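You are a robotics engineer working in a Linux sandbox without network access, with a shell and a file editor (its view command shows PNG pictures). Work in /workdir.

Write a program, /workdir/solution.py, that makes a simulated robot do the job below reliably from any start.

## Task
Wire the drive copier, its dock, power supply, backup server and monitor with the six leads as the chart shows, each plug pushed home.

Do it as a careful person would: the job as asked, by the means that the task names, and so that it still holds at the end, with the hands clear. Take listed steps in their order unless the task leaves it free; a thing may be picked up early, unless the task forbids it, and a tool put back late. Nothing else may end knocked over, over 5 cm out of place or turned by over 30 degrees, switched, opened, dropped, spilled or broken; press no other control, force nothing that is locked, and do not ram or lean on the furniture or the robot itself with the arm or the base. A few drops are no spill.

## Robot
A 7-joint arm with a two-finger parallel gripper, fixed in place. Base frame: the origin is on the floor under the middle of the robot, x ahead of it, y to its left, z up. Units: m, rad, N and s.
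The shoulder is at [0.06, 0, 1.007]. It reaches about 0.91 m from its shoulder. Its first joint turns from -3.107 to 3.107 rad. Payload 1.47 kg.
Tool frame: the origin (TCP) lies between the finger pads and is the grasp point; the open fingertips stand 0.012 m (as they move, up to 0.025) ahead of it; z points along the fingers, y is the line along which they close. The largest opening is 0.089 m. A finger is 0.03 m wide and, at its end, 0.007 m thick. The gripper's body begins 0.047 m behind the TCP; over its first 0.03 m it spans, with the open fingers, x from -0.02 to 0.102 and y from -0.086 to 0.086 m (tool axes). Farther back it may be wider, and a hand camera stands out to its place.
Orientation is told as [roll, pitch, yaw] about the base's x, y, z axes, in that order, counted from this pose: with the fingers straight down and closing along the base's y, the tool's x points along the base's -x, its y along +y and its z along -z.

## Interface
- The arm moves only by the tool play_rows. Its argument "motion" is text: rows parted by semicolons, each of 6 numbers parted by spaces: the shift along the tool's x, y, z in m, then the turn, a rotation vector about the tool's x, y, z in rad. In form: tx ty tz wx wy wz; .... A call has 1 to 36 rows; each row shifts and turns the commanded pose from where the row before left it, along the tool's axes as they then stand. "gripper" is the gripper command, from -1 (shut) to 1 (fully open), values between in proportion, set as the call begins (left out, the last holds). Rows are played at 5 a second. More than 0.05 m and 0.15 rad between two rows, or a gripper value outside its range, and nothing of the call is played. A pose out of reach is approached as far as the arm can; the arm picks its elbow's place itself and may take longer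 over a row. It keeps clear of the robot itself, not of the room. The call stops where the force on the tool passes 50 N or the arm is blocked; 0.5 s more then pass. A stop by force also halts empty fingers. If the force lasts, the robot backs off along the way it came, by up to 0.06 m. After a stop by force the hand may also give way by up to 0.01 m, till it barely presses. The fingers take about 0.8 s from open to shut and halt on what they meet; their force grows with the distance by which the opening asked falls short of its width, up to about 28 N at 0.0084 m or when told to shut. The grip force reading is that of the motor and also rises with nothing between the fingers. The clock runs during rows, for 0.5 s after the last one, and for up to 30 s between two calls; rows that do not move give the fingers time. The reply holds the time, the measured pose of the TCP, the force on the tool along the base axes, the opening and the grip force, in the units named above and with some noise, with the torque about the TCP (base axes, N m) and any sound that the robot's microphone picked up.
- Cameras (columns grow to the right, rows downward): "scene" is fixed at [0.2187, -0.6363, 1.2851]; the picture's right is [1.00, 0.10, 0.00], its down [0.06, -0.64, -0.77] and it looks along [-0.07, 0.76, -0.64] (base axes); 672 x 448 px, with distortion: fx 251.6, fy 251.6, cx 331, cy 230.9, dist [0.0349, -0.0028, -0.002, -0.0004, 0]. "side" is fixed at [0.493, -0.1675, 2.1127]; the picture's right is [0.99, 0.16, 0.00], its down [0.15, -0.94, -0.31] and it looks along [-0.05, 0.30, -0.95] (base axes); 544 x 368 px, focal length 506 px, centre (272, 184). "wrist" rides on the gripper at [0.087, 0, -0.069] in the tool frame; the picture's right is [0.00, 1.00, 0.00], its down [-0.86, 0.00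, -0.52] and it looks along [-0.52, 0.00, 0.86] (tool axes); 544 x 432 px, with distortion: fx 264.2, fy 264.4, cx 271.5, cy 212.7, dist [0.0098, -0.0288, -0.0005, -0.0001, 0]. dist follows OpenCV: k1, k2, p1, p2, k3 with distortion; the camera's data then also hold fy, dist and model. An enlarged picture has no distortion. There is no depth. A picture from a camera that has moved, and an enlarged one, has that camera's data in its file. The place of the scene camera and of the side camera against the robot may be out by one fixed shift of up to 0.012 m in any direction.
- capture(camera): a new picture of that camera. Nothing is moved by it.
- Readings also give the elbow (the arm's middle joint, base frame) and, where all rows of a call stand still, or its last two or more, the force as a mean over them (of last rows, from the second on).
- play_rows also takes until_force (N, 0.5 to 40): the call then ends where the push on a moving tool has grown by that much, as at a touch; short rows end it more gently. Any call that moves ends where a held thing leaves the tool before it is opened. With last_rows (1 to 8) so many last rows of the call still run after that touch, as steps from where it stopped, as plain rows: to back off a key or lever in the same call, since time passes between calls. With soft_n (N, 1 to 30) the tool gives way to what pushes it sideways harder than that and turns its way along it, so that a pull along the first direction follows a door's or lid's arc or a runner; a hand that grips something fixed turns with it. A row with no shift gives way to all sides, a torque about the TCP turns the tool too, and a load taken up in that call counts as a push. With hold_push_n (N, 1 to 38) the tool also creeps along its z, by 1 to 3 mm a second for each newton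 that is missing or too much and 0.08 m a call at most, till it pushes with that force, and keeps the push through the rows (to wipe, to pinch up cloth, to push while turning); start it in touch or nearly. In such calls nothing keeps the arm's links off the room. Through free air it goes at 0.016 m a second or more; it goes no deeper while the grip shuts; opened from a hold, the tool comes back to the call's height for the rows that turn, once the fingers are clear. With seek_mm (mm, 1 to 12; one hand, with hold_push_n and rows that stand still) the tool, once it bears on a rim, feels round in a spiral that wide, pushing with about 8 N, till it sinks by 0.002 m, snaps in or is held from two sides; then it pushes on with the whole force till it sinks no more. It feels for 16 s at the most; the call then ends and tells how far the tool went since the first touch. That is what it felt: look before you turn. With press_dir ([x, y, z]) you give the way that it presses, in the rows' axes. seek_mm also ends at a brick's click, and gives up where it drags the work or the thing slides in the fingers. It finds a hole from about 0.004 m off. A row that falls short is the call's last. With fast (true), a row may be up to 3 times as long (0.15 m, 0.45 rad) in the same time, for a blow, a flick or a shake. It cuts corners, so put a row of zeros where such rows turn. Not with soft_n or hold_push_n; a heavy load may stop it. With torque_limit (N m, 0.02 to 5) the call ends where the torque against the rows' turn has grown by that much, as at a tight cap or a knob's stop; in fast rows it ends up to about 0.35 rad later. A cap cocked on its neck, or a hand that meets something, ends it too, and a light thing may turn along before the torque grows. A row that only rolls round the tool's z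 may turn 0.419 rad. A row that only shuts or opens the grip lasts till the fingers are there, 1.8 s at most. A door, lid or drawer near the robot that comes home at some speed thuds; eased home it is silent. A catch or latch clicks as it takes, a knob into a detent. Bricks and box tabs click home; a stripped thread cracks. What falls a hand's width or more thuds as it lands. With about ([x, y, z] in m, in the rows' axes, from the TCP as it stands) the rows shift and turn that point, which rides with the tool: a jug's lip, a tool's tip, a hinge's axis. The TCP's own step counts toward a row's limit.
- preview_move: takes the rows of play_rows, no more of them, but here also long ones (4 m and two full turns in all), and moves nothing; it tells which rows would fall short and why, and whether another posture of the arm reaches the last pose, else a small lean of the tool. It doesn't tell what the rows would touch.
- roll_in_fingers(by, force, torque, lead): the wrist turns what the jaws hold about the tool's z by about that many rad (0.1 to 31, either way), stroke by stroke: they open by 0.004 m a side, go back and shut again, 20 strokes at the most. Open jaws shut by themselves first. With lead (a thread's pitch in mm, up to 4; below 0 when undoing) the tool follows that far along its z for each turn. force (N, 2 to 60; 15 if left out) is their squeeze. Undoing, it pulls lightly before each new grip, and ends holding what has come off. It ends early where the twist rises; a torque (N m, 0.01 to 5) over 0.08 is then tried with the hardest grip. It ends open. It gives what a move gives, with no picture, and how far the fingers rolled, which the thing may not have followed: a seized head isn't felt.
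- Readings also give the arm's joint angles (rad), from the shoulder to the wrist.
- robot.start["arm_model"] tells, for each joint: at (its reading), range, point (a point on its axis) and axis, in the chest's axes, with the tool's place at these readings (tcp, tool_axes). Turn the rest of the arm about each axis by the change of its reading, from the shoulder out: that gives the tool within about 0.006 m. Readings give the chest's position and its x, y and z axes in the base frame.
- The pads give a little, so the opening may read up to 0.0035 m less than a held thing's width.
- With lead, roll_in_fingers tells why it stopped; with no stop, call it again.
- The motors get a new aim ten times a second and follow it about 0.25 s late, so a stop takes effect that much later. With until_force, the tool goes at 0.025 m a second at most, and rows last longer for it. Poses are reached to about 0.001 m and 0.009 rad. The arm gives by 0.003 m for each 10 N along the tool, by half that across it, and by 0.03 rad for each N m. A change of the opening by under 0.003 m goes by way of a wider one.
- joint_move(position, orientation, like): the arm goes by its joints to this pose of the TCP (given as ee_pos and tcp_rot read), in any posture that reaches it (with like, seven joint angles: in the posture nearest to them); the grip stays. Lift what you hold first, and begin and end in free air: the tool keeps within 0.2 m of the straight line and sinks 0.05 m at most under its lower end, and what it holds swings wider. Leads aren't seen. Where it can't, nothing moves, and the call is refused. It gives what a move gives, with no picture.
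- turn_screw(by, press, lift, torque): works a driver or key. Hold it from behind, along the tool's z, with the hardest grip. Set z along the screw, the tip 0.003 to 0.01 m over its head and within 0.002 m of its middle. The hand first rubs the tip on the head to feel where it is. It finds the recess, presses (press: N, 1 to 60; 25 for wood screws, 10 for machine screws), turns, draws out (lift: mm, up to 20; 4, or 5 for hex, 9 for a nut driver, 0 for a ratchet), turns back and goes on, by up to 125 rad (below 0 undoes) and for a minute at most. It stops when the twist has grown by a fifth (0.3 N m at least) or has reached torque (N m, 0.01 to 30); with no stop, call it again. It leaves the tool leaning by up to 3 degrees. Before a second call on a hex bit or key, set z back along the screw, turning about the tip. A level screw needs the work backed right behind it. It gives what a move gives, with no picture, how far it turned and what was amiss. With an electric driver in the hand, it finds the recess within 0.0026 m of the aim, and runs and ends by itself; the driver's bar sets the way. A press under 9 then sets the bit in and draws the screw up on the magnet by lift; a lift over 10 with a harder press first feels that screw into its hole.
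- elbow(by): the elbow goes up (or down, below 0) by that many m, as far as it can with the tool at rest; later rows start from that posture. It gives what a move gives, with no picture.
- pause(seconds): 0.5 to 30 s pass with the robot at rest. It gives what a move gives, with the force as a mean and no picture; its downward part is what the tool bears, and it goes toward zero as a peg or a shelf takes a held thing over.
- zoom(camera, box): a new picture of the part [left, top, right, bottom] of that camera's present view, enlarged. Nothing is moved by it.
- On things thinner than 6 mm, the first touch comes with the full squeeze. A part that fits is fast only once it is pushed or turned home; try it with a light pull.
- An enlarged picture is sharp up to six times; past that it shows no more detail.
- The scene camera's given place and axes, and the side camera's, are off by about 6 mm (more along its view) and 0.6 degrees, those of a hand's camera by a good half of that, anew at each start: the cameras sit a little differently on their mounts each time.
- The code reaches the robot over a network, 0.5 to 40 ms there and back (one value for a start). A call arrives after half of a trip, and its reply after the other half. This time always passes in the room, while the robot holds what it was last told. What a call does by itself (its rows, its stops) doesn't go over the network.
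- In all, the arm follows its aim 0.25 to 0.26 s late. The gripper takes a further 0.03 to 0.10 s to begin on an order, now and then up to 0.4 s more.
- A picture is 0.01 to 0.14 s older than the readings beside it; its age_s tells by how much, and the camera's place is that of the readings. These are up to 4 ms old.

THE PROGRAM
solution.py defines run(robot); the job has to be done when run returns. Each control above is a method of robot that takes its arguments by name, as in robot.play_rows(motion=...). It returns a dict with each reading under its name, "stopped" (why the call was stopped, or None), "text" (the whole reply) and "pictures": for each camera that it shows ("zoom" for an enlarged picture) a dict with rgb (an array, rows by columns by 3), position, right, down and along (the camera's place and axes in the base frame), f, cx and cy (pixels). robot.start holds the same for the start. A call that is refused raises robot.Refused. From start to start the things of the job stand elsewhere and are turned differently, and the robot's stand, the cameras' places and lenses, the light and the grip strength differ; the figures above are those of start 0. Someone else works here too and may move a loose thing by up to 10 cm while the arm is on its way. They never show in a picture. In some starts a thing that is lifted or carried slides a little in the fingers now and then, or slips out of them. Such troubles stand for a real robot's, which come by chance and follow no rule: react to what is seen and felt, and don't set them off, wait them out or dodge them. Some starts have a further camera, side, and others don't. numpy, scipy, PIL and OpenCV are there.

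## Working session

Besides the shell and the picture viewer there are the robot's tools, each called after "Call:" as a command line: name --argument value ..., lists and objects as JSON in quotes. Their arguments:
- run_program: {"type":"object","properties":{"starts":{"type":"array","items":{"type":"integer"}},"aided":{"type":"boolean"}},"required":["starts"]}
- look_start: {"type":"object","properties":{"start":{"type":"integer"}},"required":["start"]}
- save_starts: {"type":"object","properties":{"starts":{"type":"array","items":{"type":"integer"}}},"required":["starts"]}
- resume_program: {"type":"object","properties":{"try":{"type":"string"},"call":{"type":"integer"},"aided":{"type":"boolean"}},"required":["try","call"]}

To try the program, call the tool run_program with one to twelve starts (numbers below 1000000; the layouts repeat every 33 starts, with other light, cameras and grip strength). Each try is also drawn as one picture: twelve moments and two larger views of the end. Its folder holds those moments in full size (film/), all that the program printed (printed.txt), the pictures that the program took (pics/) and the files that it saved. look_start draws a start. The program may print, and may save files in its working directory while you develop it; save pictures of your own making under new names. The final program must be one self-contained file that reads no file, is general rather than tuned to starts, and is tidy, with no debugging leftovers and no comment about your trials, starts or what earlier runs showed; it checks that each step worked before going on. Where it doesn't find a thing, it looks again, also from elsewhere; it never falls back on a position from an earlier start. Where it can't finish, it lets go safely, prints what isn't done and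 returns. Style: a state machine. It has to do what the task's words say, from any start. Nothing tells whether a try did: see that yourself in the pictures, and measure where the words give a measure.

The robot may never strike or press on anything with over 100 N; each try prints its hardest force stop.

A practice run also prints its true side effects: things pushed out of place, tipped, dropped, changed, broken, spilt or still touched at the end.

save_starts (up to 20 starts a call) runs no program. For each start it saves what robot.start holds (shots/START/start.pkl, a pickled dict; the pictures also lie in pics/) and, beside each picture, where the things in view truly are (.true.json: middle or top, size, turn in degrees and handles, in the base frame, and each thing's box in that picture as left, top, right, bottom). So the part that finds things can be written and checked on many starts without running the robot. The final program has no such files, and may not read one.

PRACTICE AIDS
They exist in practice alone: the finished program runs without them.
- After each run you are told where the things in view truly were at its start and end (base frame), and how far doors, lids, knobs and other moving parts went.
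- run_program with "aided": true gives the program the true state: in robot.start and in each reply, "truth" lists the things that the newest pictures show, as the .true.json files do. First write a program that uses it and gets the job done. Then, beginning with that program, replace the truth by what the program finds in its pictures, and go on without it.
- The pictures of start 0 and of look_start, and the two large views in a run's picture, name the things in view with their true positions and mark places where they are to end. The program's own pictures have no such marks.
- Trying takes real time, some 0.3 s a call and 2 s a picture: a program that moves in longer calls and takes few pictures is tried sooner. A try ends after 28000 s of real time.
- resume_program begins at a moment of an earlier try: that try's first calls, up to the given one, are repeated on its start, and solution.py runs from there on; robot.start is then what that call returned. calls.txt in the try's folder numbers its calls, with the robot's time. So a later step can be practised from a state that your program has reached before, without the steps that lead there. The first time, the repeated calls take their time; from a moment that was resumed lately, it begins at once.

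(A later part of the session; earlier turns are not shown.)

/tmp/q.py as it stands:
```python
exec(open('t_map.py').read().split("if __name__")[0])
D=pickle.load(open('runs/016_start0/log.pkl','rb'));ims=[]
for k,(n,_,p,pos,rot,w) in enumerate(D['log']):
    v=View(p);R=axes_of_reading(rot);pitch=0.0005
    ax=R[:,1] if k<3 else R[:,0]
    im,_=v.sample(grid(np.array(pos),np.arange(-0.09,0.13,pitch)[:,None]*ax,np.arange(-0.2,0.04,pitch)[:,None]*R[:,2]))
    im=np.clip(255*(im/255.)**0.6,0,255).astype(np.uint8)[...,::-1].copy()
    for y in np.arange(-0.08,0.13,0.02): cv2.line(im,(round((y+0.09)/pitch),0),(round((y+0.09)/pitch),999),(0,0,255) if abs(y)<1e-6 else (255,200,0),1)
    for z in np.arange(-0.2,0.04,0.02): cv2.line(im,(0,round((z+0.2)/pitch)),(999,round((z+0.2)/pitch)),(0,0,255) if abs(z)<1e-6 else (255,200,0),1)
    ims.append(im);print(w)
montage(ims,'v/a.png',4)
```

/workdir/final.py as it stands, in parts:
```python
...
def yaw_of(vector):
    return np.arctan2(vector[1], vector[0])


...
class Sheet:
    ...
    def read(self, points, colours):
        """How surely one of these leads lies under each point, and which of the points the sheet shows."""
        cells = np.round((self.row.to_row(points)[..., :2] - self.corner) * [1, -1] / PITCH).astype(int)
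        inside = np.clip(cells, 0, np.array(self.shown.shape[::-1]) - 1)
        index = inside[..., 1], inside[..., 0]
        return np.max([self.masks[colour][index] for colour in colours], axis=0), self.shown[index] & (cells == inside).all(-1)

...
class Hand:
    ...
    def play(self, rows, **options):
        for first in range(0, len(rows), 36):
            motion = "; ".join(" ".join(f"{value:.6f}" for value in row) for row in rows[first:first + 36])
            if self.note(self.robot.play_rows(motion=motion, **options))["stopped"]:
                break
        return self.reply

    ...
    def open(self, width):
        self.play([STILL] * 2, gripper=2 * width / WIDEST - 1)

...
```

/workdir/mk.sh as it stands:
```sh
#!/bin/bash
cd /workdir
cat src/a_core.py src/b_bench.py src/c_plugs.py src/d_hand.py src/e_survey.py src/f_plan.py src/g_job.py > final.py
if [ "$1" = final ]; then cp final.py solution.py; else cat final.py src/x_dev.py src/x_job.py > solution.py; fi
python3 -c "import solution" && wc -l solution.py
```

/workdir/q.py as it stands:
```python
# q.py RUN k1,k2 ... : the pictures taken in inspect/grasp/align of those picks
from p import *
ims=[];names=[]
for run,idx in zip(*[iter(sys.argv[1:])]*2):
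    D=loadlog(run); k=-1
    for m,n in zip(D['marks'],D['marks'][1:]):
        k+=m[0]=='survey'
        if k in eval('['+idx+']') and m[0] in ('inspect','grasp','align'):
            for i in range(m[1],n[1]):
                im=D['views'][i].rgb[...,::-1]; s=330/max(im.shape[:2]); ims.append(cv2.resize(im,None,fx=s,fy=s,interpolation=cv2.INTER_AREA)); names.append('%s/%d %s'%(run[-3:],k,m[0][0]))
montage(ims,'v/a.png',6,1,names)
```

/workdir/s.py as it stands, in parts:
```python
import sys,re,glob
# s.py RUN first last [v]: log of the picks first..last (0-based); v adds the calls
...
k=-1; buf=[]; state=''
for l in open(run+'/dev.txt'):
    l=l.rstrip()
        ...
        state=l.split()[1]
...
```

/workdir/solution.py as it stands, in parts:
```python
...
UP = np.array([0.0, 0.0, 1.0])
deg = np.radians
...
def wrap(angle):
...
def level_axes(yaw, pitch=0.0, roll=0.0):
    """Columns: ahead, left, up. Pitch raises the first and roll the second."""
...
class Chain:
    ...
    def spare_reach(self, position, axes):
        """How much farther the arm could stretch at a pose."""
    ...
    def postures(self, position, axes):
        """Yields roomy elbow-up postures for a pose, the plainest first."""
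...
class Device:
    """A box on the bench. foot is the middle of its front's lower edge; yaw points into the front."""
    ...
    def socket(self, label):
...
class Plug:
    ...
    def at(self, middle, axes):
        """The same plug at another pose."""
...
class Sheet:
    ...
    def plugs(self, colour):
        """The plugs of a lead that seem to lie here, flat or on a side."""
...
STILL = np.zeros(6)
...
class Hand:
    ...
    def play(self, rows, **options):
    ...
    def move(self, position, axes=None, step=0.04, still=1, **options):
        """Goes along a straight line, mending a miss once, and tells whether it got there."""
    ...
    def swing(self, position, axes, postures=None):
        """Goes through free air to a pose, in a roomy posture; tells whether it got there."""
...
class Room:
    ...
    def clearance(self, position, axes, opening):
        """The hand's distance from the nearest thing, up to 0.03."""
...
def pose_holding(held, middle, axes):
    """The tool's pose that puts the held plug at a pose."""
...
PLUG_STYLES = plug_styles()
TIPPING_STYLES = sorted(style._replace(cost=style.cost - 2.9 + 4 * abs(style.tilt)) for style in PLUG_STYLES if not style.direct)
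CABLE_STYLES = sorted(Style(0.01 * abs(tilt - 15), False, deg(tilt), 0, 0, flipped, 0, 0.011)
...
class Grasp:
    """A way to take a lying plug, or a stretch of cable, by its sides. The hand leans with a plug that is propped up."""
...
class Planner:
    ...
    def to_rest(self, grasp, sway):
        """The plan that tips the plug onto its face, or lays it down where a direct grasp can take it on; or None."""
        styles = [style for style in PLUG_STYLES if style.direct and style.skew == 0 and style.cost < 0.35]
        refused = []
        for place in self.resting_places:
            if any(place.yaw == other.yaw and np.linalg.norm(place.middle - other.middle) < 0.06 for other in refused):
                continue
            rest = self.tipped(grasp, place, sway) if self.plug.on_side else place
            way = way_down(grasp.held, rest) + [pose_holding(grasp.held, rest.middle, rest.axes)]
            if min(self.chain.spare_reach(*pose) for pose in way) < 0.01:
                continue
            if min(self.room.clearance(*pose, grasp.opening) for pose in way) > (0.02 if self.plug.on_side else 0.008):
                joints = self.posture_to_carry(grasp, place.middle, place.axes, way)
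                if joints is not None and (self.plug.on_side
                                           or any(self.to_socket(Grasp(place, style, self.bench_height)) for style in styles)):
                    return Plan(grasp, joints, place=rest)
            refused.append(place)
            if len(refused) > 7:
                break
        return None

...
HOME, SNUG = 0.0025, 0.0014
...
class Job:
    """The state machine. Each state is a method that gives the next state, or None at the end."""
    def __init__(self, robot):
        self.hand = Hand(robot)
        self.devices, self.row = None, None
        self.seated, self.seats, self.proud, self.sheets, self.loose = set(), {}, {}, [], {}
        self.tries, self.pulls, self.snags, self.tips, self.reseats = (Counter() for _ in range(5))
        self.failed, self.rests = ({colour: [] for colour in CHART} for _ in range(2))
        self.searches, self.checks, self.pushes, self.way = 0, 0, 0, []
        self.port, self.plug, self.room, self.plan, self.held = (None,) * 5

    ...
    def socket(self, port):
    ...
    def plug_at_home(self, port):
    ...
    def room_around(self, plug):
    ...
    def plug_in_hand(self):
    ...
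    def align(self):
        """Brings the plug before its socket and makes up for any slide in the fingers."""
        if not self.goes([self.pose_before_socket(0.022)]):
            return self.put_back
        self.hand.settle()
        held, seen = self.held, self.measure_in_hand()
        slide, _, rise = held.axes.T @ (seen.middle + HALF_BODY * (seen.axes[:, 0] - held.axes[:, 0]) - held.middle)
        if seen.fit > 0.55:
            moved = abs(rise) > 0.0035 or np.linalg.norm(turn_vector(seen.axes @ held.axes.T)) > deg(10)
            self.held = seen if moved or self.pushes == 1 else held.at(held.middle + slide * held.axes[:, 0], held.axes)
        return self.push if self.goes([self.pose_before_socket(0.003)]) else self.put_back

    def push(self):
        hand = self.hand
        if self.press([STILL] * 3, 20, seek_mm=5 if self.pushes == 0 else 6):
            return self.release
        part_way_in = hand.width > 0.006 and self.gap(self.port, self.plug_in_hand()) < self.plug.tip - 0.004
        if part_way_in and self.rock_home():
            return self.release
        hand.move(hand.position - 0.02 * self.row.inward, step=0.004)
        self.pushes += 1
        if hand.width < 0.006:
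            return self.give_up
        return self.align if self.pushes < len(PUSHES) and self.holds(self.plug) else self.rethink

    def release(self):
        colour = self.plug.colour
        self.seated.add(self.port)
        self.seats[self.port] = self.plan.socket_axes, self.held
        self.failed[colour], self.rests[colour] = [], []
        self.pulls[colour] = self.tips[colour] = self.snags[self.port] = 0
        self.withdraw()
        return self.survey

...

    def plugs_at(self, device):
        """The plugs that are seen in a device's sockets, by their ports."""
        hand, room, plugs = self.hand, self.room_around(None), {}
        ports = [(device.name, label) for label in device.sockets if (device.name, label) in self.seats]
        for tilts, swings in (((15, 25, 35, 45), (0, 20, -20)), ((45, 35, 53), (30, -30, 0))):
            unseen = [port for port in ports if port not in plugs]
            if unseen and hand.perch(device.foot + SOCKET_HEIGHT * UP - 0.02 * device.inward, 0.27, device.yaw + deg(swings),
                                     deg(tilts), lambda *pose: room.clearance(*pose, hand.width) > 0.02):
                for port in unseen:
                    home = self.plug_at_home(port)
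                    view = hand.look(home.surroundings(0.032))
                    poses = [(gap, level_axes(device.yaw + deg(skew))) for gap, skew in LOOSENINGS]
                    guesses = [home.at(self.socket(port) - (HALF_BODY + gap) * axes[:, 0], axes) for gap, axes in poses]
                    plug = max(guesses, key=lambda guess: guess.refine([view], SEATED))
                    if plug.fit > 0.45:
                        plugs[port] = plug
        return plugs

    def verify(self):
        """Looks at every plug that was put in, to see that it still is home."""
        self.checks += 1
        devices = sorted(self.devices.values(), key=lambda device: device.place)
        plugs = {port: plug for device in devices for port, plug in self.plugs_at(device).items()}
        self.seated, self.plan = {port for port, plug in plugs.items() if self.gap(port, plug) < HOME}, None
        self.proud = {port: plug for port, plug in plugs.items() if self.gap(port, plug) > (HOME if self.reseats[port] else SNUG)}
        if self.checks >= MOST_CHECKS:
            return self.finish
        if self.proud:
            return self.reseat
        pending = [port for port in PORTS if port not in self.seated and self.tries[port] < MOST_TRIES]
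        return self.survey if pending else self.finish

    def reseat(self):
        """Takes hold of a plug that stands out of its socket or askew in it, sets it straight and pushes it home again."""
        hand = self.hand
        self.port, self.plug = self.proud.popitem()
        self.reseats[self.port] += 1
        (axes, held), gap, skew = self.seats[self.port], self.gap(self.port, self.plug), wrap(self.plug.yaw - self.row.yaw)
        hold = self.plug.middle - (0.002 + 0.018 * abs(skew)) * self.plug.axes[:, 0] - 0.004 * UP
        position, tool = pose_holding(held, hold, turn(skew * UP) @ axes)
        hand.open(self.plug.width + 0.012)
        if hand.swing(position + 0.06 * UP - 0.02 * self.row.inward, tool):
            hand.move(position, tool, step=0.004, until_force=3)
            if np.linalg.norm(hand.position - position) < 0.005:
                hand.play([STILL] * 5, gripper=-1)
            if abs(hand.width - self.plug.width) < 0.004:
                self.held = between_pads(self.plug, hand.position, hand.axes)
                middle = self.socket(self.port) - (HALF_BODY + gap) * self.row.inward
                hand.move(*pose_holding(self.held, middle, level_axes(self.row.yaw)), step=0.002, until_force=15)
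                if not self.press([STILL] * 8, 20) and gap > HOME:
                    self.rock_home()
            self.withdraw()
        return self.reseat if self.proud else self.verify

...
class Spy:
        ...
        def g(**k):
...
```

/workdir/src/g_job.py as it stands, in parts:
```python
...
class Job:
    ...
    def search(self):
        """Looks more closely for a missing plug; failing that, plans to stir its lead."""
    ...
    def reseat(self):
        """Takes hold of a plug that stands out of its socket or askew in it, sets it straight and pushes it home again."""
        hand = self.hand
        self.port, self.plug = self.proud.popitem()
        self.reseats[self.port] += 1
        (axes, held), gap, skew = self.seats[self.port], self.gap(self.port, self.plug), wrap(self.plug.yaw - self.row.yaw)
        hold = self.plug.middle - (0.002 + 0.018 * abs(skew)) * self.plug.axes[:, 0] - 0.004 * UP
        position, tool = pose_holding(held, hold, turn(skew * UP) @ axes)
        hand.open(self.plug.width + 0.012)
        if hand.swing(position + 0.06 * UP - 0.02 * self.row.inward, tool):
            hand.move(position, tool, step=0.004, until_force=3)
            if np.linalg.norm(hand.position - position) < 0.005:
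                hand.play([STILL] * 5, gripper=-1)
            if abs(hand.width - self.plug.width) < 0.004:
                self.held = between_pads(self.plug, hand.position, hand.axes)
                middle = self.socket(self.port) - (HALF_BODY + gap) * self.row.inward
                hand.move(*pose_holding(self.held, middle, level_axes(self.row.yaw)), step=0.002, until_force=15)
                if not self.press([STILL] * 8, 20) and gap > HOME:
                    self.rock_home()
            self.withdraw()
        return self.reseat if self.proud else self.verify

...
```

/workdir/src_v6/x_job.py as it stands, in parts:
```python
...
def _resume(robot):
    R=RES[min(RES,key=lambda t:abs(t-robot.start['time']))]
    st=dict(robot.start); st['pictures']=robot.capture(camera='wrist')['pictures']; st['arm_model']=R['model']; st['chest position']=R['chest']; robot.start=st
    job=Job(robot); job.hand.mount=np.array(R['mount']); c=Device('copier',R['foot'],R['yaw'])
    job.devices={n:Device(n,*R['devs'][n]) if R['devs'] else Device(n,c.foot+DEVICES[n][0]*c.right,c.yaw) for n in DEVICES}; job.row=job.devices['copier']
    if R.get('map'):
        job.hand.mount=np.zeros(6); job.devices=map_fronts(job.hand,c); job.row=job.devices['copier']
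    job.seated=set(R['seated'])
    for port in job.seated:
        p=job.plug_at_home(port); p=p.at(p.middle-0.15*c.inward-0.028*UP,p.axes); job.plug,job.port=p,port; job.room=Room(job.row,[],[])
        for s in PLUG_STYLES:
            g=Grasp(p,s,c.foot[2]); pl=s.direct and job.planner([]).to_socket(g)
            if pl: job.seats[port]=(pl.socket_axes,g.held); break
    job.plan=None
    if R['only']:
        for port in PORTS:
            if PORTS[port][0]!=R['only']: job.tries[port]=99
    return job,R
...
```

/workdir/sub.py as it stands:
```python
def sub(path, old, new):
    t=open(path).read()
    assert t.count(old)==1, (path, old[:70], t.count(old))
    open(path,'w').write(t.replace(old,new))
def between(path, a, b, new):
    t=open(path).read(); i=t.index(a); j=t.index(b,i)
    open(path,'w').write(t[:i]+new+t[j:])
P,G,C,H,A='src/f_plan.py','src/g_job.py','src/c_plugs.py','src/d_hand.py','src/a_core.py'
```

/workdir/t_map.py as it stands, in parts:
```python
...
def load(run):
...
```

View /workdir/v/a.png

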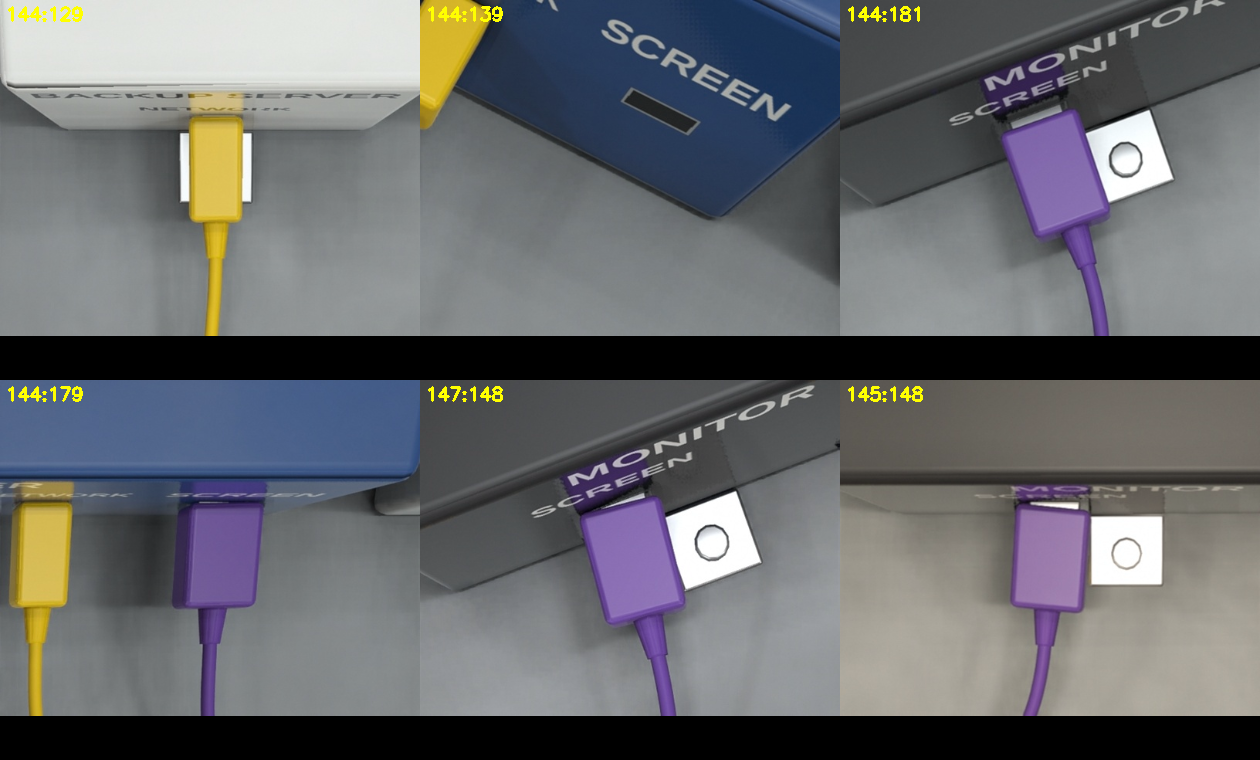

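```bash
cd /workdir && (python3 s.py 029_start143 15 17; python3 s.py 029_start149 1 2;  python3 s.py 029_start149 13 14; python3 s.py 029_start150 12 13; python3 s.py 029_start151 5 5) | grep -v "loose\|chose" | sed 's/the tool went since the first touch/went/; s/play_rows //' | cut -c1-200; python3 q.py 029_start143 15 029_start149 1,2,13,14 029_start150 13
```

```text
15 plug green (-475.0 -75.1 6.3) yaw 79 pitch -5 roll -0 fit 0.93
15 plan tilt 38 skew -24 roll 0 flip 0 along -11 open 37 cost 1.4 direct
15 inhand vs held: d (6.0 0.0 -4.6) pitch 1.7 fit 0.96 w 16.7
15 rock from 3.1 False
15 nose (3.0 -9.6 -13.2) -> align
15 inhand vs held: d (-2.5 0.0 4.3) pitch 2.5 fit 0.36 w 16.7
15 rock from -10.1 False
15 nose (14.2 -11.3 -0.2) -> align
15 inhand vs held: d (-2.6 0.0 3.9) pitch 3.3 fit 0.40 w 16.7
15 rock from -9.7 False
15 nose (6.8 -8.9 -6.9) -> align
15 inhand vs held: d (-2.3 0.0 5.1) pitch 3.5 fit 0.34 w 16.7
15 rock from -9.7 False
15 nose (-7.2 -9.9 7.0) -> rethink
   #661 move<put_back t 1193.9 p [0.1119, 0.5904, 0.7815] F [-0.1, -0.5, 2.6] w 0.0167 STOP
16 plug green (-479.6 -76.7 6.5) yaw 93 pitch -0 roll -0 fit 0.92
16 plan tilt 30 skew 0 roll 0 flip 0 along -12 open 27 cost 3.3 direct
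16 inhand vs held: d (-1.0 0.0 -2.3) pitch 1.8 fit 0.88 w 17.0
   #697 press<push t 1259.1 p [0.4773, 0.3006, 0.7971] F [-1.5, -0.9, 0.8] w 0.0169 STOP ['went: [0.0051, 0.0057, 0.0017]', 'heard: snap', 'stopped in row 3: it sank and bears again, or is held from t
16 nose (-0.3 -0.5 -2.3) -> release
17 plug green (-488.1 -142.6 9.0) yaw 82 pitch -1 roll 2 fit 0.91 side
17 plan tilt 0 skew 0 roll 0 flip 0 along 0 open 22 cost 1.1 via green (-245.0 -205.0 16.7) yaw -120 pitch 0 roll 50 fit 0.91 side
1 plug red (-399.4 -145.0 6.5) yaw 67 pitch -3 roll -1 fit 0.94
1 plan tilt 30 skew -24 roll 0 flip 0 along -15 open 37 cost 2.4 direct
1 grasp failed w 18.5 dz 1.0
1 plan tilt 30 skew -24 roll 0 flip 0 along -15 open 37 cost 2.4 via red (-440.0 -115.0 5.5) yaw 0 pitch 0 roll 0 fit 0.94
   #115 move<lay_down t 190.6 p [0.1633, 0.5359, 0.7717] F [-0.4, -1.1, 0.2] w 0.0174 STOP
2 plug red (-445.2 -119.7 6.1) yaw 55 pitch -3 roll -0 fit 0.93
2 plan tilt 38 skew -24 roll 0 flip 0 along -14 open 37 cost 2.2 direct
2 grasp failed w 18.7 dz 0.8
2 plan tilt 38 skew -24 roll 0 flip 0 along -14 open 37 cost 2.2 via red (-500.0 -115.0 5.5) yaw 0 pitch 0 roll 0 fit 0.93
13 plug green (-352.7 -191.9 6.3) yaw 94 pitch -4 roll 0 fit 0.93
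13 plan tilt 38 skew -24 roll 0 flip 0 along -14 open 37 cost 2.9 direct
13 grasp failed w 18.7 dz 0.2
13 plan tilt 38 skew -24 roll 0 flip 0 along -14 open 37 cost 2.9 via green (-290.0 -145.0 5.5) yaw 30 pitch 0 roll 0 fit 0.93
   #525 move<lay_down t 871.7 p [0.2551, 0.4014, 0.7699] F [0.3, -0.4, 0.2] w 0.0178 STOP
14 plug green (-306.1 -140.0 6.1) yaw 56 pitch -4 roll -0 fit 0.93
14 plan tilt 45 skew 0 roll 0 flip 0 along -10 open 27 cost 0.9 direct
12 plug green (-345.8 -215.8 5.7) yaw 81 pitch -3 roll -1 fit 0.93
12 plan tilt 45 skew 0 roll 0 flip 0 along -10 open 27 cost 0.8 direct
13 plug green (-345.3 -214.0 5.8) yaw 81 pitch -5 roll -0 fit 0.93
13 plan tilt 30 skew 0 roll 0 flip 0 along -12 open 27 cost 2.3 direct
13 inhand vs held: d (1.7 0.0 -3.8) pitch -2.2 fit 1.00 w 17.3
13 nose (-3.9 -27.8 -4.6) -> align
13 inhand vs held: d (-1.3 0.0 -0.8) pitch 8.6 fit 0.97 w 17.3
13 nose (13.3 -29.2 -6.4) -> align
13 inhand vs held: d (-0.0 0.0 1.6) pitch 1.3 fit 0.80 w 17.3
   #576 press<push t 944.6 p [0.28, 0.4997, 0.7972] F [0.5, -0.2, -0.5] w 0.0168 STOP ['went: [0.0081, 0.0068, -0.0009]', 'heard: snap', 'stopped in row 3: it sank and bears again, or is held from two
13 nose (-0.5 -0.8 -8.4) -> release
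5 by_body limit 4.3 tangle 0.17 True 0s
5 plug red (-401.5 -90.6 6.1) yaw 105 pitch 0 roll -0 fit 0.81
5 plan tilt 45 skew 0 roll 0 flip 0 along -10 open 27 cost 0.0 direct
   #277 move<goes<carry t 430.5 p [0.2705, 0.5664, 0.8129] F [-0.1, -0.4, 1.0] w 0.0 STOP ['stopped in row 2: the held thing left the tool; the commanded pose is now the measured one']
```

View /workdir/v/a.png

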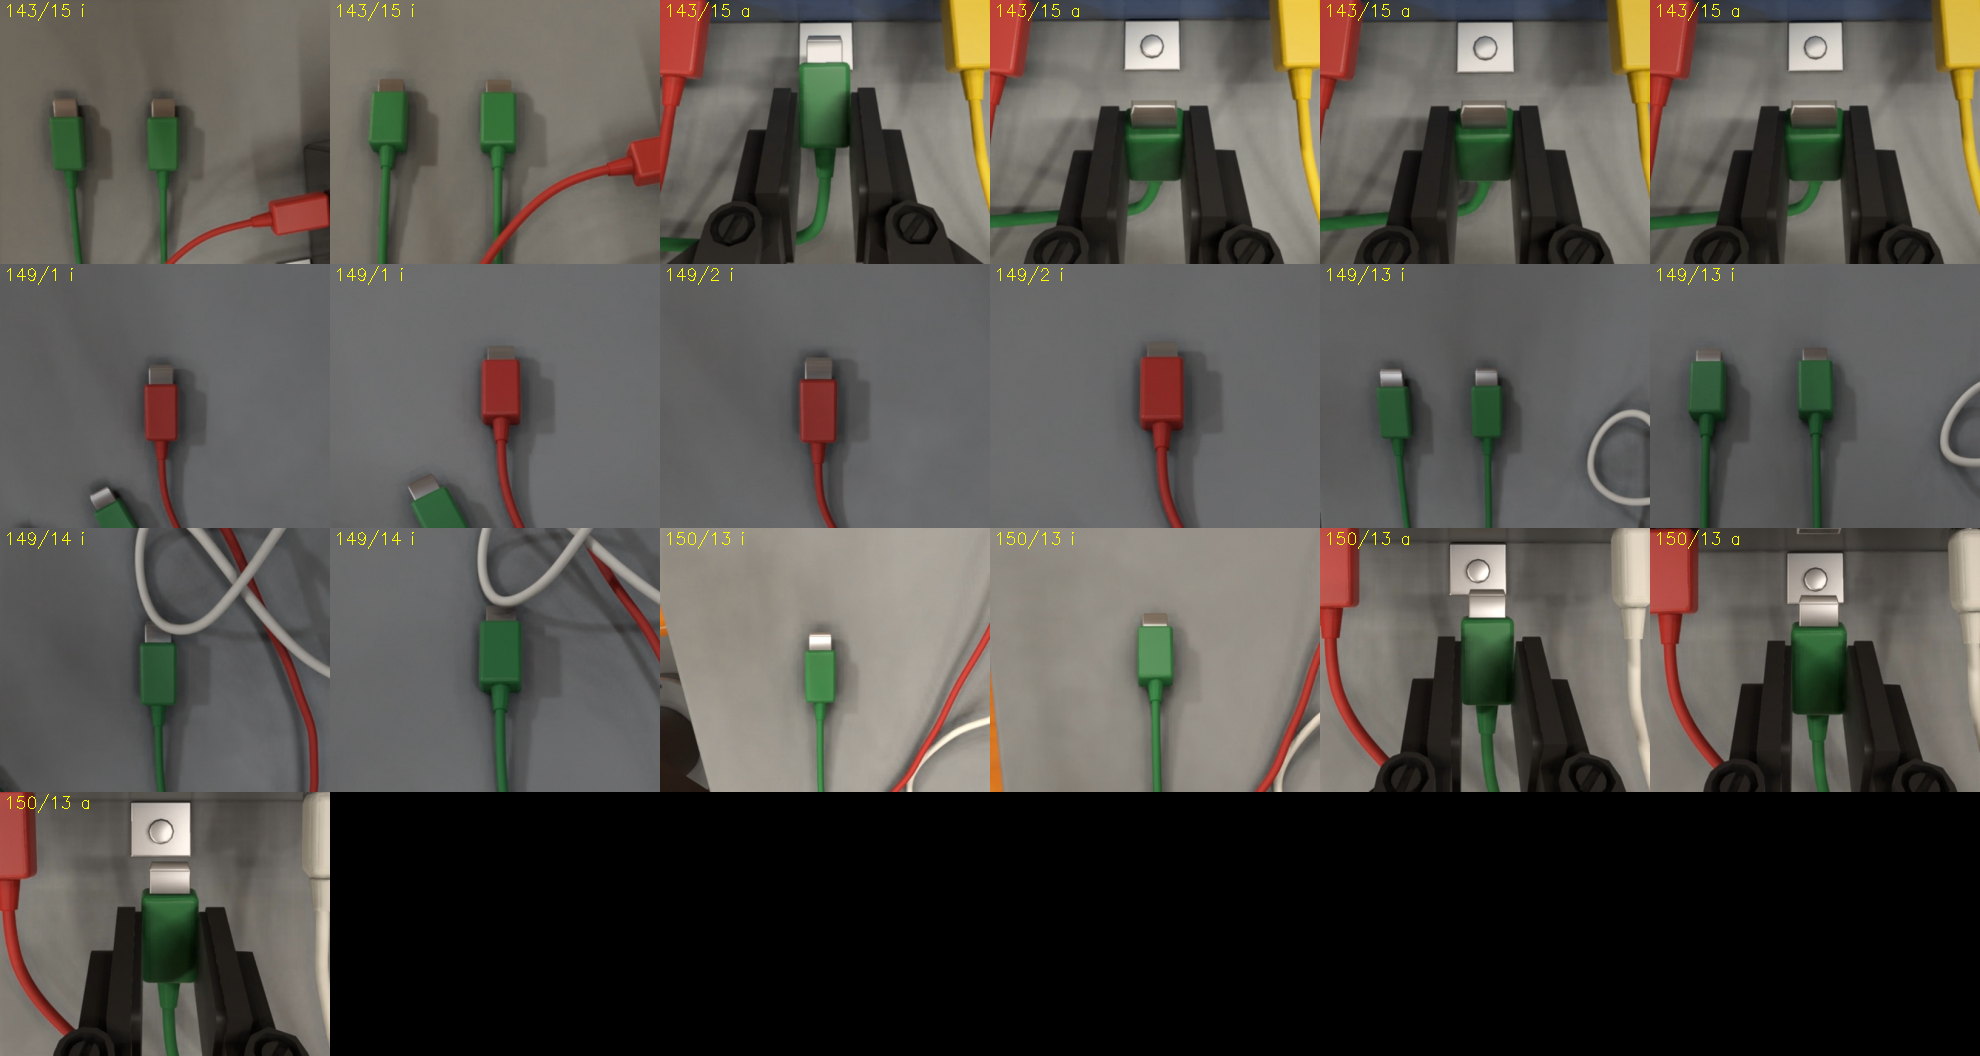

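```bash
cd /workdir && cat > t_st.py <<'E'
import glob,re,numpy as np
from collections import Counter
rows=[]
for run in sorted(glob.glob('runs/02[0789]*')):
    t=open(run+'/dev.txt').read()
    for k,part in enumerate(t.split('STATE survey')[1:]):
        f=re.findall(r'inhand vs held: d \((\S+) \S+ (\S+)\) pitch (\S+) fit (\S+)',part); n=re.findall(r'= nose \((\S+) (\S+) (\S+)\) -> (\w+)',part)
        col=re.search(r'= plug (\w+)',part)
        for i,(a,b) in enumerate(zip(f,n)): rows.append((run[-3:],k,col[1] if col else '',i,float(a[3]),float(a[0]),float(a[1]),float(b[1]),b[3]=='release'))
print(len(rows))
for r in rows:
    if r[4]<0.62: print(r)
print('slides>4',[(r[0],r[1],r[5],r[6],r[8]) for r in rows if r[5]>4 and r[3]==0])
print('first push ok',np.mean([r[8] for r in rows if r[3]==0]))
print('rocks',[(m[0],m[1][0]) for run in sorted(glob.glob('runs/02[0789]*')) for m in re.findall(r'rock from (\S+) (\w+)',open(run+'/dev.txt').read())])
E
python3 t_st.py; grep -A8 "plan tilt 30 skew -24 roll 0 flip 0 along -15 open 37 cost 2.4 direct" runs/029_start149/dev.txt | tail -3 | cut -c1-120;  grep -A22 "grasp failed w 18" runs/029_start149/dev.txt | grep -oP "goes<carry.* w \S+" | cut -c1-120
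```

```text
609
('107', 14, 'white', 0, 0.42, 4.7, 2.4, -1.2, True)
('108', 1, 'white', 0, 0.57, -0.0, -1.3, -0.8, True)
('108', 2, 'white', 0, 0.49, 5.8, 3.9, 1.7, True)
('109', 8, 'white', 0, 0.59, -0.3, 3.9, -7.2, False)
('109', 9, 'white', 0, 0.6, -6.7, 7.5, -29.1, False)
('109', 10, 'white', 0, 0.5, -2.6, 8.4, -0.3, True)
('110', 5, 'white', 0, 0.56, -1.6, -0.4, 1.3, True)
('111', 6, 'white', 0, 0.61, 3.4, -1.6, -0.3, True)
('115', 4, 'white', 0, 0.61, 3.3, -4.7, 2.0, True)
('115', 5, 'white', 0, 0.59, -0.8, -0.8, 0.2, True)
('116', 3, 'white', 0, 0.49, 5.5, 2.5, -3.0, True)
('117', 10, 'white', 0, 0.46, 0.1, -2.3, -0.0, True)
('117', 12, 'white', 0, 0.61, 0.1, -4.2, 0.3, True)
('119', 0, 'white', 0, 0.54, 3.2, 4.3, -0.8, True)
('119', 2, 'white', 0, 0.61, -0.6, 2.3, -0.9, True)
('119', 16, 'yellow', 0, 0.6, 3.2, -1.7, 0.5, True)
('120', 0, 'white', 0, 0.53, 2.7, -0.1, -2.0, True)
('121', 5, 'white', 0, 0.51, -2.4, -0.1, 0.6, True)
('134', 3, 'white', 0, 0.6, 0.6, -0.8, 0.0, True)
('134', 6, 'purple', 0, 0.34, 3.3, 0.3, -29.1, False)
('135', 12, 'white', 0, 0.51, -1.2, -0.8, 1.5, True)
('137', 2, 'white', 0, 0.54, 1.0, 0.0, -1.8, True)
('137', 3, 'white', 0, 0.54, 0.1, 3.2, -1.1, True)
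('138', 16, 'white', 0, 0.59, 7.2, 2.8, 7.7, True)
('142', 4, 'white', 0, 0.55, -1.8, 0.0, 2.8, True)
('143', 15, 'green', 1, 0.36, -2.5, 4.3, -11.3, False)
('143', 15, 'green', 2, 0.4, -2.6, 3.9, -8.9, False)
('143', 15, 'green', 3, 0.34, -2.3, 5.1, -9.9, False)
('144', 6, 'white', 0, 0.56, -1.6, -1.9, -0.2, True)
('144', 7, 'white', 0, 0.5, -0.4, -1.5, 0.7, True)
('146', 1, 'white', 0, 0.6, 1.0, 0.6, -0.4, True)
('147', 3, 'white', 0, 0.51, -0.5, -2.1, 0.2, True)
('147', 6, 'white', 0, 0.53, 2.7, -1.5, -2.3, True)
('148', 3, 'white', 0, 0.56, 1.2, -1.8, 0.3, True)
('149', 5, 'white', 0, 0.57, 0.5, -0.1, -0.2, True)
('149', 6, 'white', 0, 0.5, -0.1, 1.2, 0.2, True)
('151', 1, 'white', 0, 0.5, 2.9, 0.6, -2.4, True)
('152', 1, 'white', 0, 0.5, 0.5, -2.7, 1.1, True)
('153', 1, 'white', 0, 0.51, -2.1, -0.7, 1.6, True)
('154', 5, 'white', 0, 0.51, 0.0, -4.0, 0.3, True)
('154', 6, 'white', 0, 0.42, 0.1, -2.5, 0.1, True)
slides>4 [('107', 14, 4.7, 2.4, True), ('108', 2, 5.8, 3.9, True), ('110', 6, 11.4, 5.3, False), ('110', 14, 5.2, -1.3, True), ('116', 3, 5.5, 2.5, True), ('118', 1, 5.7, -7.2, True), ('119', 8, 4.5, 4.3, True), ('121', 2, 4.4, -2.4, True), ('132', 2, 4.5, -1.3, True), ('138', 16, 7.2, 2.8, True), ('143', 15, 6.0, -4.6, False), ('149', 0, 4.4, -2.1, True)]
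first push ok 0.9797297297297297
rocks [('5.3', 'F'), ('-9.2', 'F'), ('-2.0', 'T'), ('2.5', 'T'), ('1.0', 'F'), ('1.8', 'T'), ('3.9', 'F'), ('3.1', 'F'), ('2.1', 'F'), ('1.1', 'T'), ('-0.8', 'F'), ('1.6', 'F'), ('3.2', 'F'), ('2.6', 'F'), ('4.6', 'F'), ('2.1', 'F'), ('1.7', 'T'), ('-1.7', 'T'), ('3.1', 'F'), ('-10.1', 'F'), ('-9.7', 'F'), ('-9.7', 'F'), ('-0.4', 'F')]
   #109 play_rows move<grasp t 176.9 p [0.1883, 0.4831, 0.7696] F [0.2, 0.1, 0.3] w 0.0366 q [ 1.1  0.4  0.3  2.2  1.9 -
   #110 play_rows grasp t 178.8 p [0.1878, 0.4827, 0.7711] F [-0.6, -0.8, 3.4] w 0.0185 q [ 1.1  0.4  0.3  2.2  1.9 -0. 
  = grasp failed w 18.5 dz 1.0
goes<carry t 180.7 p [0.1889, 0.484, 0.7847] F [0.8, 0.5, 0.5] w 0.018
goes<carry t 183.0 p [0.1864, 0.4803, 0.8256] F [-0.6, -0.2, 0.1] w 0.0174
goes<carry t 186.5 p [0.1632, 0.5371, 0.8226] F [-0.1, 0.4, 0.1] w 0.0174
goes<carry t 229.7 p [0.17, 0.5311, 0.7848] F [-0.4, 0.5, 0.9] w 0.0
goes<carry t 862.1 p [0.1961, 0.419, 0.7841] F [-0.6, -0.7, 0.9] w 0.0178
goes<carry t 864.4 p [0.1973, 0.4197, 0.8245] F [-0.1, 0.4, -0.6] w 0.0178
goes<carry t 867.6 p [0.255, 0.4011, 0.8221] F [-0.4, -1.0, 0.6] w 0.0178
```

```bash
cd /workdir && export OMP_NUM_THREADS=1 OPENBLAS_NUM_THREADS=1 && python3 - <<'E'
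from sub import *
sub(P,"""TIPPING_STYLES = ""","""PLAIN_STYLES = [style for style in PLUG_STYLES if style.direct and style.skew == 0 and style.cost < 0.35]
TIPPING_STYLES = """)
sub(P,"""        styles = [style for style in PLUG_STYLES if style.direct and style.skew == 0 and style.cost < 0.35]
""","")
sub(P,"for style in styles)):","for style in PLAIN_STYLES)):")
sub(G,"self.seated, self.seats, self.proud, self.sheets, self.loose = set(), {}, {}, [], {}","self.plugged, self.seated, self.proud, self.sheets, self.loose = set(), set(), {}, [], {}")
sub(G,"""        self.seats[self.port] = self.plan.socket_axes, self.held
""","""        self.plugged.add(self.port)
""")
sub(G,"if (device.name, label) in self.seats]","if (device.name, label) in self.plugged]")
sub(G,"""        part_way_in = hand.width > 0.006 and self.gap(self.port, self.plug_in_hand()) < self.plug.tip - 0.004
""","""        part_way_in = hand.width > 0.006 and -0.004 < self.gap(self.port, self.plug_in_hand()) < self.plug.tip - 0.004
""")
sub(G,"""        slide, _, rise = held""","""        if self.pushes and seen.fit < 0.42:
            return self.put_back
        slide, _, rise = held""")
sub(G,"""        self.proud = {port: plug for port, plug in plugs.items() if self.gap(port, plug) > (HOME if self.reseats[port] else SNUG)}
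""","""        self.proud = {port: plug for port, plug in plugs.items() if self.needs_push(port, plug)}
""")
sub(G,"""    def plugs_at(self, device):""","""    def needs_push(self, port, plug):
        \"\"\"Whether a plug in a socket is not home, or is not snug and has not been pushed often already.\"\"\"
        gap, askew = self.gap(port, plug), abs(wrap(plug.yaw - self.row.yaw)) > deg(6)
        return gap > HOME or gap > SNUG and self.reseats[port] < 2 or askew and self.reseats[port] == 0

    def grasps_in_socket(self, skew):
        \"\"\"The grasps of the plug as it stands in its socket, first those that leave the arm reach to push with.\"\"\"
        plug, home, room = self.plug, self.plug_at_home(self.port), self.room_around(None)
        hold = plug.at(plug.middle - (0.002 + 0.018 * abs(skew)) * plug.axes[:, 0] - 0.004 * UP, level_axes(plug.yaw))
        grasps = [Grasp(hold, style, self.row.foot[2]) for style in PLAIN_STYLES]
        return sorted((grasp for grasp in grasps if room.clearance(grasp.position, grasp.axes, grasp.opening) > 0.001),
                      key=lambda grasp: -min(self.hand.chain.spare_reach(*pose_holding(grasp.held, home.middle, home.axes)), 0.025))

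    def plugs_at(self, device):""")
between(G,"        (axes, held), gap, skew = self.seats","            if abs(hand.width - self.plug.width) < 0.004:","""        self.seated.discard(self.port)
        gap, skew = self.gap(self.port, self.plug), wrap(self.plug.yaw - self.row.yaw)
        hand.open(self.plug.width + 0.012)
        grasp = next((grasp for grasp in self.grasps_in_socket(skew)
                      if hand.swing(grasp.position + 0.06 * UP - 0.02 * self.row.inward, grasp.axes)), None)
        if grasp is not None:
            hand.move(grasp.position, grasp.axes, step=0.004, until_force=3)
            if np.linalg.norm(hand.position - grasp.position) < 0.005:
                hand.play([STILL] * 5, gripper=-1)
""")
t=open('src/x_job.py').read()
i=t.index("    for port in job.seated:\n        p=job.plug_at_home"); j=t.index("    job.plan=None\n")
open('src/x_job.py','w').write(t[:i]+"    job.plugged=set(job.seated)\n"+t[j:])
E
./mk.sh; cat > t_res.py <<'E'
from p import *
import solution as S
seen=set()
for run in sorted(glob.glob('runs/02[789]*')):
    n=int(run.split('start')[1]); D=pickle.load(open(run+'/log.pkl','rb'))
    key=tuple(np.round(D['foot'][:2]/0.02))
    if key in seen: continue
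    seen.add(key)
    class R: start=pickle.load(open('shots/%d/start.pkl'%(n%33),'rb'))
    job=S.Job(R); job.devices={k:S.Device(k,*v) for k,v in D['devs'].items()}; job.row=job.devices['copier']
    o=[]
    for port in S.PORTS:
        job.seated=set(S.PORTS)-{port}; job.port=port; home=job.plug_at_home(port)
        for sk in (0,-12,20):
            ax=S.level_axes(job.row.yaw+np.radians(sk)); job.plug=home.at(job.socket(port)-(0.014+0.002+0.01*abs(np.radians(sk)))*ax[:,0],ax)
            G=job.grasps_in_socket(np.radians(sk))
            G2=[g for g in G if any(True for _ in job.hand.chain.postures(g.position+0.06*S.UP-0.02*job.row.inward,g.axes))]
            sp=G2 and job.hand.chain.spare_reach(*S.pose_holding(G2[0].held,home.middle,home.axes))
            if not G2 or sp<0.02 or round(np.degrees(G2[0].style.tilt))!=45: o.append('%s/%s %d:%s'%(port[0][:3],port[1][:3],sk,'NONE' if not G2 else '%.0f/%.0f'%(np.degrees(G2[0].style.tilt),sp*1e3)))
    print(n,' '.join(o))
E
python3 t_res.py | cut -c1-250
```

```text
1801 solution.py
119 doc/OLD 20:NONE cop/SOU 20:NONE doc/NEW 20:NONE cop/TAR 20:NONE cop/NET 20:NONE
120 doc/OLD 20:NONE cop/SOU 20:NONE doc/NEW 20:NONE cop/TAR 20:NONE cop/NET 20:NONE
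121 doc/OLD 20:NONE cop/SOU 20:NONE doc/NEW 20:NONE cop/TAR 20:NONE cop/NET 20:NONE
122 doc/OLD 20:NONE cop/SOU 20:NONE doc/NEW 20:NONE cop/TAR 20:NONE cop/NET 20:NONE
124 doc/OLD 20:NONE cop/SOU 20:NONE doc/NEW 20:NONE cop/TAR 20:NONE cop/NET 20:NONE mon/SCR 20:NONE
126 doc/OLD 20:NONE cop/SOU 20:NONE doc/NEW 20:NONE cop/TAR 20:NONE cop/NET 20:NONE
127 doc/OLD 20:NONE cop/SOU 20:NONE doc/NEW 20:NONE cop/TAR 20:NONE cop/NET 20:NONE mon/SCR 20:60/45
129 doc/OLD 20:NONE cop/SOU 20:NONE doc/NEW 20:NONE cop/TAR 20:NONE cop/NET 20:NONE mon/SCR 0:53/30 mon/SCR -12:53/30 mon/SCR 20:NONE
132 doc/OLD 20:NONE cop/SOU 20:NONE doc/NEW 20:NONE cop/TAR 20:NONE cop/NET 20:NONE
134 doc/OLD 20:NONE cop/SOU 20:NONE doc/NEW 20:NONE cop/TAR 20:NONE cop/NET 20:NONE mon/SCR 0:60/17 mon/SCR -12:60/17 mon/SCR 20:NONE
135 doc/OLD 20:NONE cop/SOU 20:NONE doc/NEW 20:NONE cop/TAR 20:NONE cop/NET 20:NONE mon/SCR 0:60/-7 mon/SCR -12:60/-7 mon/SCR 20:NONE
138 doc/OLD 20:NONE cop/SOU 20:NONE doc/NEW 20:NONE cop/TAR 20:NONE cop/NET 20:NONE
140 doc/OLD 20:NONE cop/SOU 20:NONE doc/NEW 20:NONE cop/TAR 20:NONE cop/NET 20:NONE
142 doc/OLD 20:NONE cop/SOU 20:NONE doc/NEW 20:NONE cop/TAR 20:NONE doc/POW 0:30/395 cop/NET 20:NONE mon/SCR 0:60/6 mon/SCR -12:60/6 mon/SCR 20:NONE
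149 doc/OLD 20:NONE cop/SOU 20:NONE doc/NEW 20:NONE cop/TAR 20:NONE cop/NET 20:NONE
```

```bash
cd /workdir && export OMP_NUM_THREADS=1 OPENBLAS_NUM_THREADS=1 && python3 - <<'E'
from sub import *
between(G,"    def grasps_in_socket(self, skew):","    def plugs_at(self, device):",'''    def ways_to_reseat(self):
        """Grasps of the plug as it stands in its socket, each with the axes to push it in.

        Those come first for which the hand has room and the arm has reach; to gain reach, the hand may lean.
        """
        plug, room, ways = self.plug, self.room_around(None), []
        hold = plug.middle - (0.002 + 0.018 * abs(wrap(plug.yaw - self.row.yaw))) * plug.axes[:, 0] - 0.004 * UP
        for lean, style in product(deg([0, 3, -3, 6, -6]), PLAIN_STYLES):
            grasp, axes = Grasp(plug.at(hold, level_axes(plug.yaw + lean)), style, self.row.foot[2]), level_axes(self.row.yaw + lean)
            reach = self.hand.chain.spare_reach(*pose_holding(grasp.held, self.plug_at_home(self.port).middle, axes))
            ways.append((min(reach, 0.015) + min(room.clearance(grasp.position, grasp.axes, grasp.opening), 0.001), grasp, axes))
        return [way[1:] for way in sorted(ways, key=lambda way: -way[0])]

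''')
between(G,"        gap, skew = self.gap(self.port, self.plug), wrap","            hand.move(grasp.position, grasp.axes, step=0.004, until_force=3)",'''        gap = self.gap(self.port, self.plug)
        hand.open(self.plug.width + 0.012)
        grasp, axes = next(((grasp, axes) for grasp, axes in self.ways_to_reseat()[:5]
                            if hand.swing(grasp.position + 0.06 * UP - 0.02 * self.row.inward, grasp.axes)), (None, None))
        if grasp is not None:
''')
sub(G,"middle, level_axes(self.row.yaw)), step=0.002","middle, axes), step=0.002")
t=open('t_res.py').read()
i=t.index("            G=job.grasps_in_socket"); j=t.index("    print(n,")
open('t_res.py','w').write(t[:i]+'''            G=job.ways_to_reseat()[:5]
            G2=[(g,a) for g,a in G if any(True for _ in job.hand.chain.postures(g.position+0.06*S.UP-0.02*job.row.inward,g.axes))]
            if not G2: o.append('%s/%s %d:NONE'%(port[0][:3],port[1][:3],sk)); continue
            g,a=G2[0]; sp=job.hand.chain.spare_reach(*S.pose_holding(g.held,home.middle,a)); lean=np.degrees(S.wrap(S.yaw_of(a[:,0])-job.row.yaw))
            if sp<0.015 or round(np.degrees(g.style.tilt))!=45 or abs(lean)>1:
                if sk!=20 or port[0]=='monitor' or n==119: o.append('%s/%s %d:t%.0f l%.0f r%.0f g%.0f'%(port[0][:3],port[1][:3],sk,np.degrees(g.style.tilt),lean,sp*1e3,1e3*job.hand.chain.spare_reach(g.position,g.axes)))
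'''+t[j:])
E
./mk.sh;  python3 t_res.py | cut -c1-250
```

```text
1806 solution.py
119 doc/OLD 20:t45 l-6 r279 g313 cop/SOU 20:t45 l-6 r338 g328 doc/NEW 20:t45 l-6 r305 g333 cop/TAR 20:t45 l-6 r322 g304 cop/NET 20:t38 l-3 r286 g260
120 
121 
122 
124 mon/SCR 20:NONE
126 
127 mon/SCR 20:t60 l0 r45 g-17
129 mon/SCR 20:NONE
132 
134 mon/SCR 0:t60 l0 r17 g18 mon/SCR -12:t60 l0 r17 g56 mon/SCR 20:NONE
135 mon/SCR 0:t60 l-6 r9 g11 mon/SCR -12:t60 l-6 r9 g41 mon/SCR 20:NONE
138 
140 
142 doc/POW 0:t30 l0 r395 g398 mon/SCR 0:t60 l-3 r16 g17 mon/SCR -12:t60 l-3 r16 g57 mon/SCR 20:NONE
149 
```

```bash
cd /workdir && export OMP_NUM_THREADS=1 OPENBLAS_NUM_THREADS=1 && python3 - <<'E'
from sub import *
sub(G,'''        plug, room, ways = self.plug, self.room_around(None), []
''','''        plug, home, room, ways = self.plug, self.plug_at_home(self.port), self.room_around(None), []
''')
sub(G,'''            reach = self.hand.chain.spare_reach(*pose_holding(grasp.held, self.plug_at_home(self.port).middle, axes))
''','''            poses = (grasp.position, grasp.axes), pose_holding(grasp.held, home.middle, axes)
            reach = min(self.hand.chain.spare_reach(*pose) for pose in poses)
''')
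E
cat > src/x_force.py <<'E'
_np=Job.needs_push
def _n(self,port,plug):
    forced=port in (('monitor','SCREEN'),('dock','OLD'),('dock','POWER'),('copier','NETWORK')) and self.reseats[port]==0
    return forced or _np(self,port,plug)
Job.needs_push=_n
E
./mk.sh; python3 t_res.py | grep "[a-z]" | cut -c1-200; cat src/x_force.py >> solution.py; python3 -c "import solution"
```

```text
1807 solution.py
119 doc/OLD 20:t45 l-6 r279 g313 cop/SOU 20:t45 l-6 r338 g328 doc/NEW 20:t45 l-6 r305 g333 cop/TAR 20:t45 l-6 r322 g304 cop/NET 20:t38 l-3 r286 g260
122 mon/SCR 20:t45 l-3 r69 g17
124 mon/SCR 20:t53 l-6 r67 g-2
127 mon/SCR 20:t60 l-6 r57 g4
129 mon/SCR 20:t60 l-6 r49 g-12
134 mon/SCR 0:t60 l0 r17 g18 mon/SCR -12:t60 l0 r17 g56 mon/SCR 20:NONE
135 mon/SCR 0:t60 l-6 r9 g11 mon/SCR -12:t60 l-6 r9 g41 mon/SCR 20:NONE
142 doc/POW 0:t30 l0 r395 g398 mon/SCR 0:t60 l-3 r16 g17 mon/SCR -12:t60 l-3 r16 g57 mon/SCR 20:NONE
```

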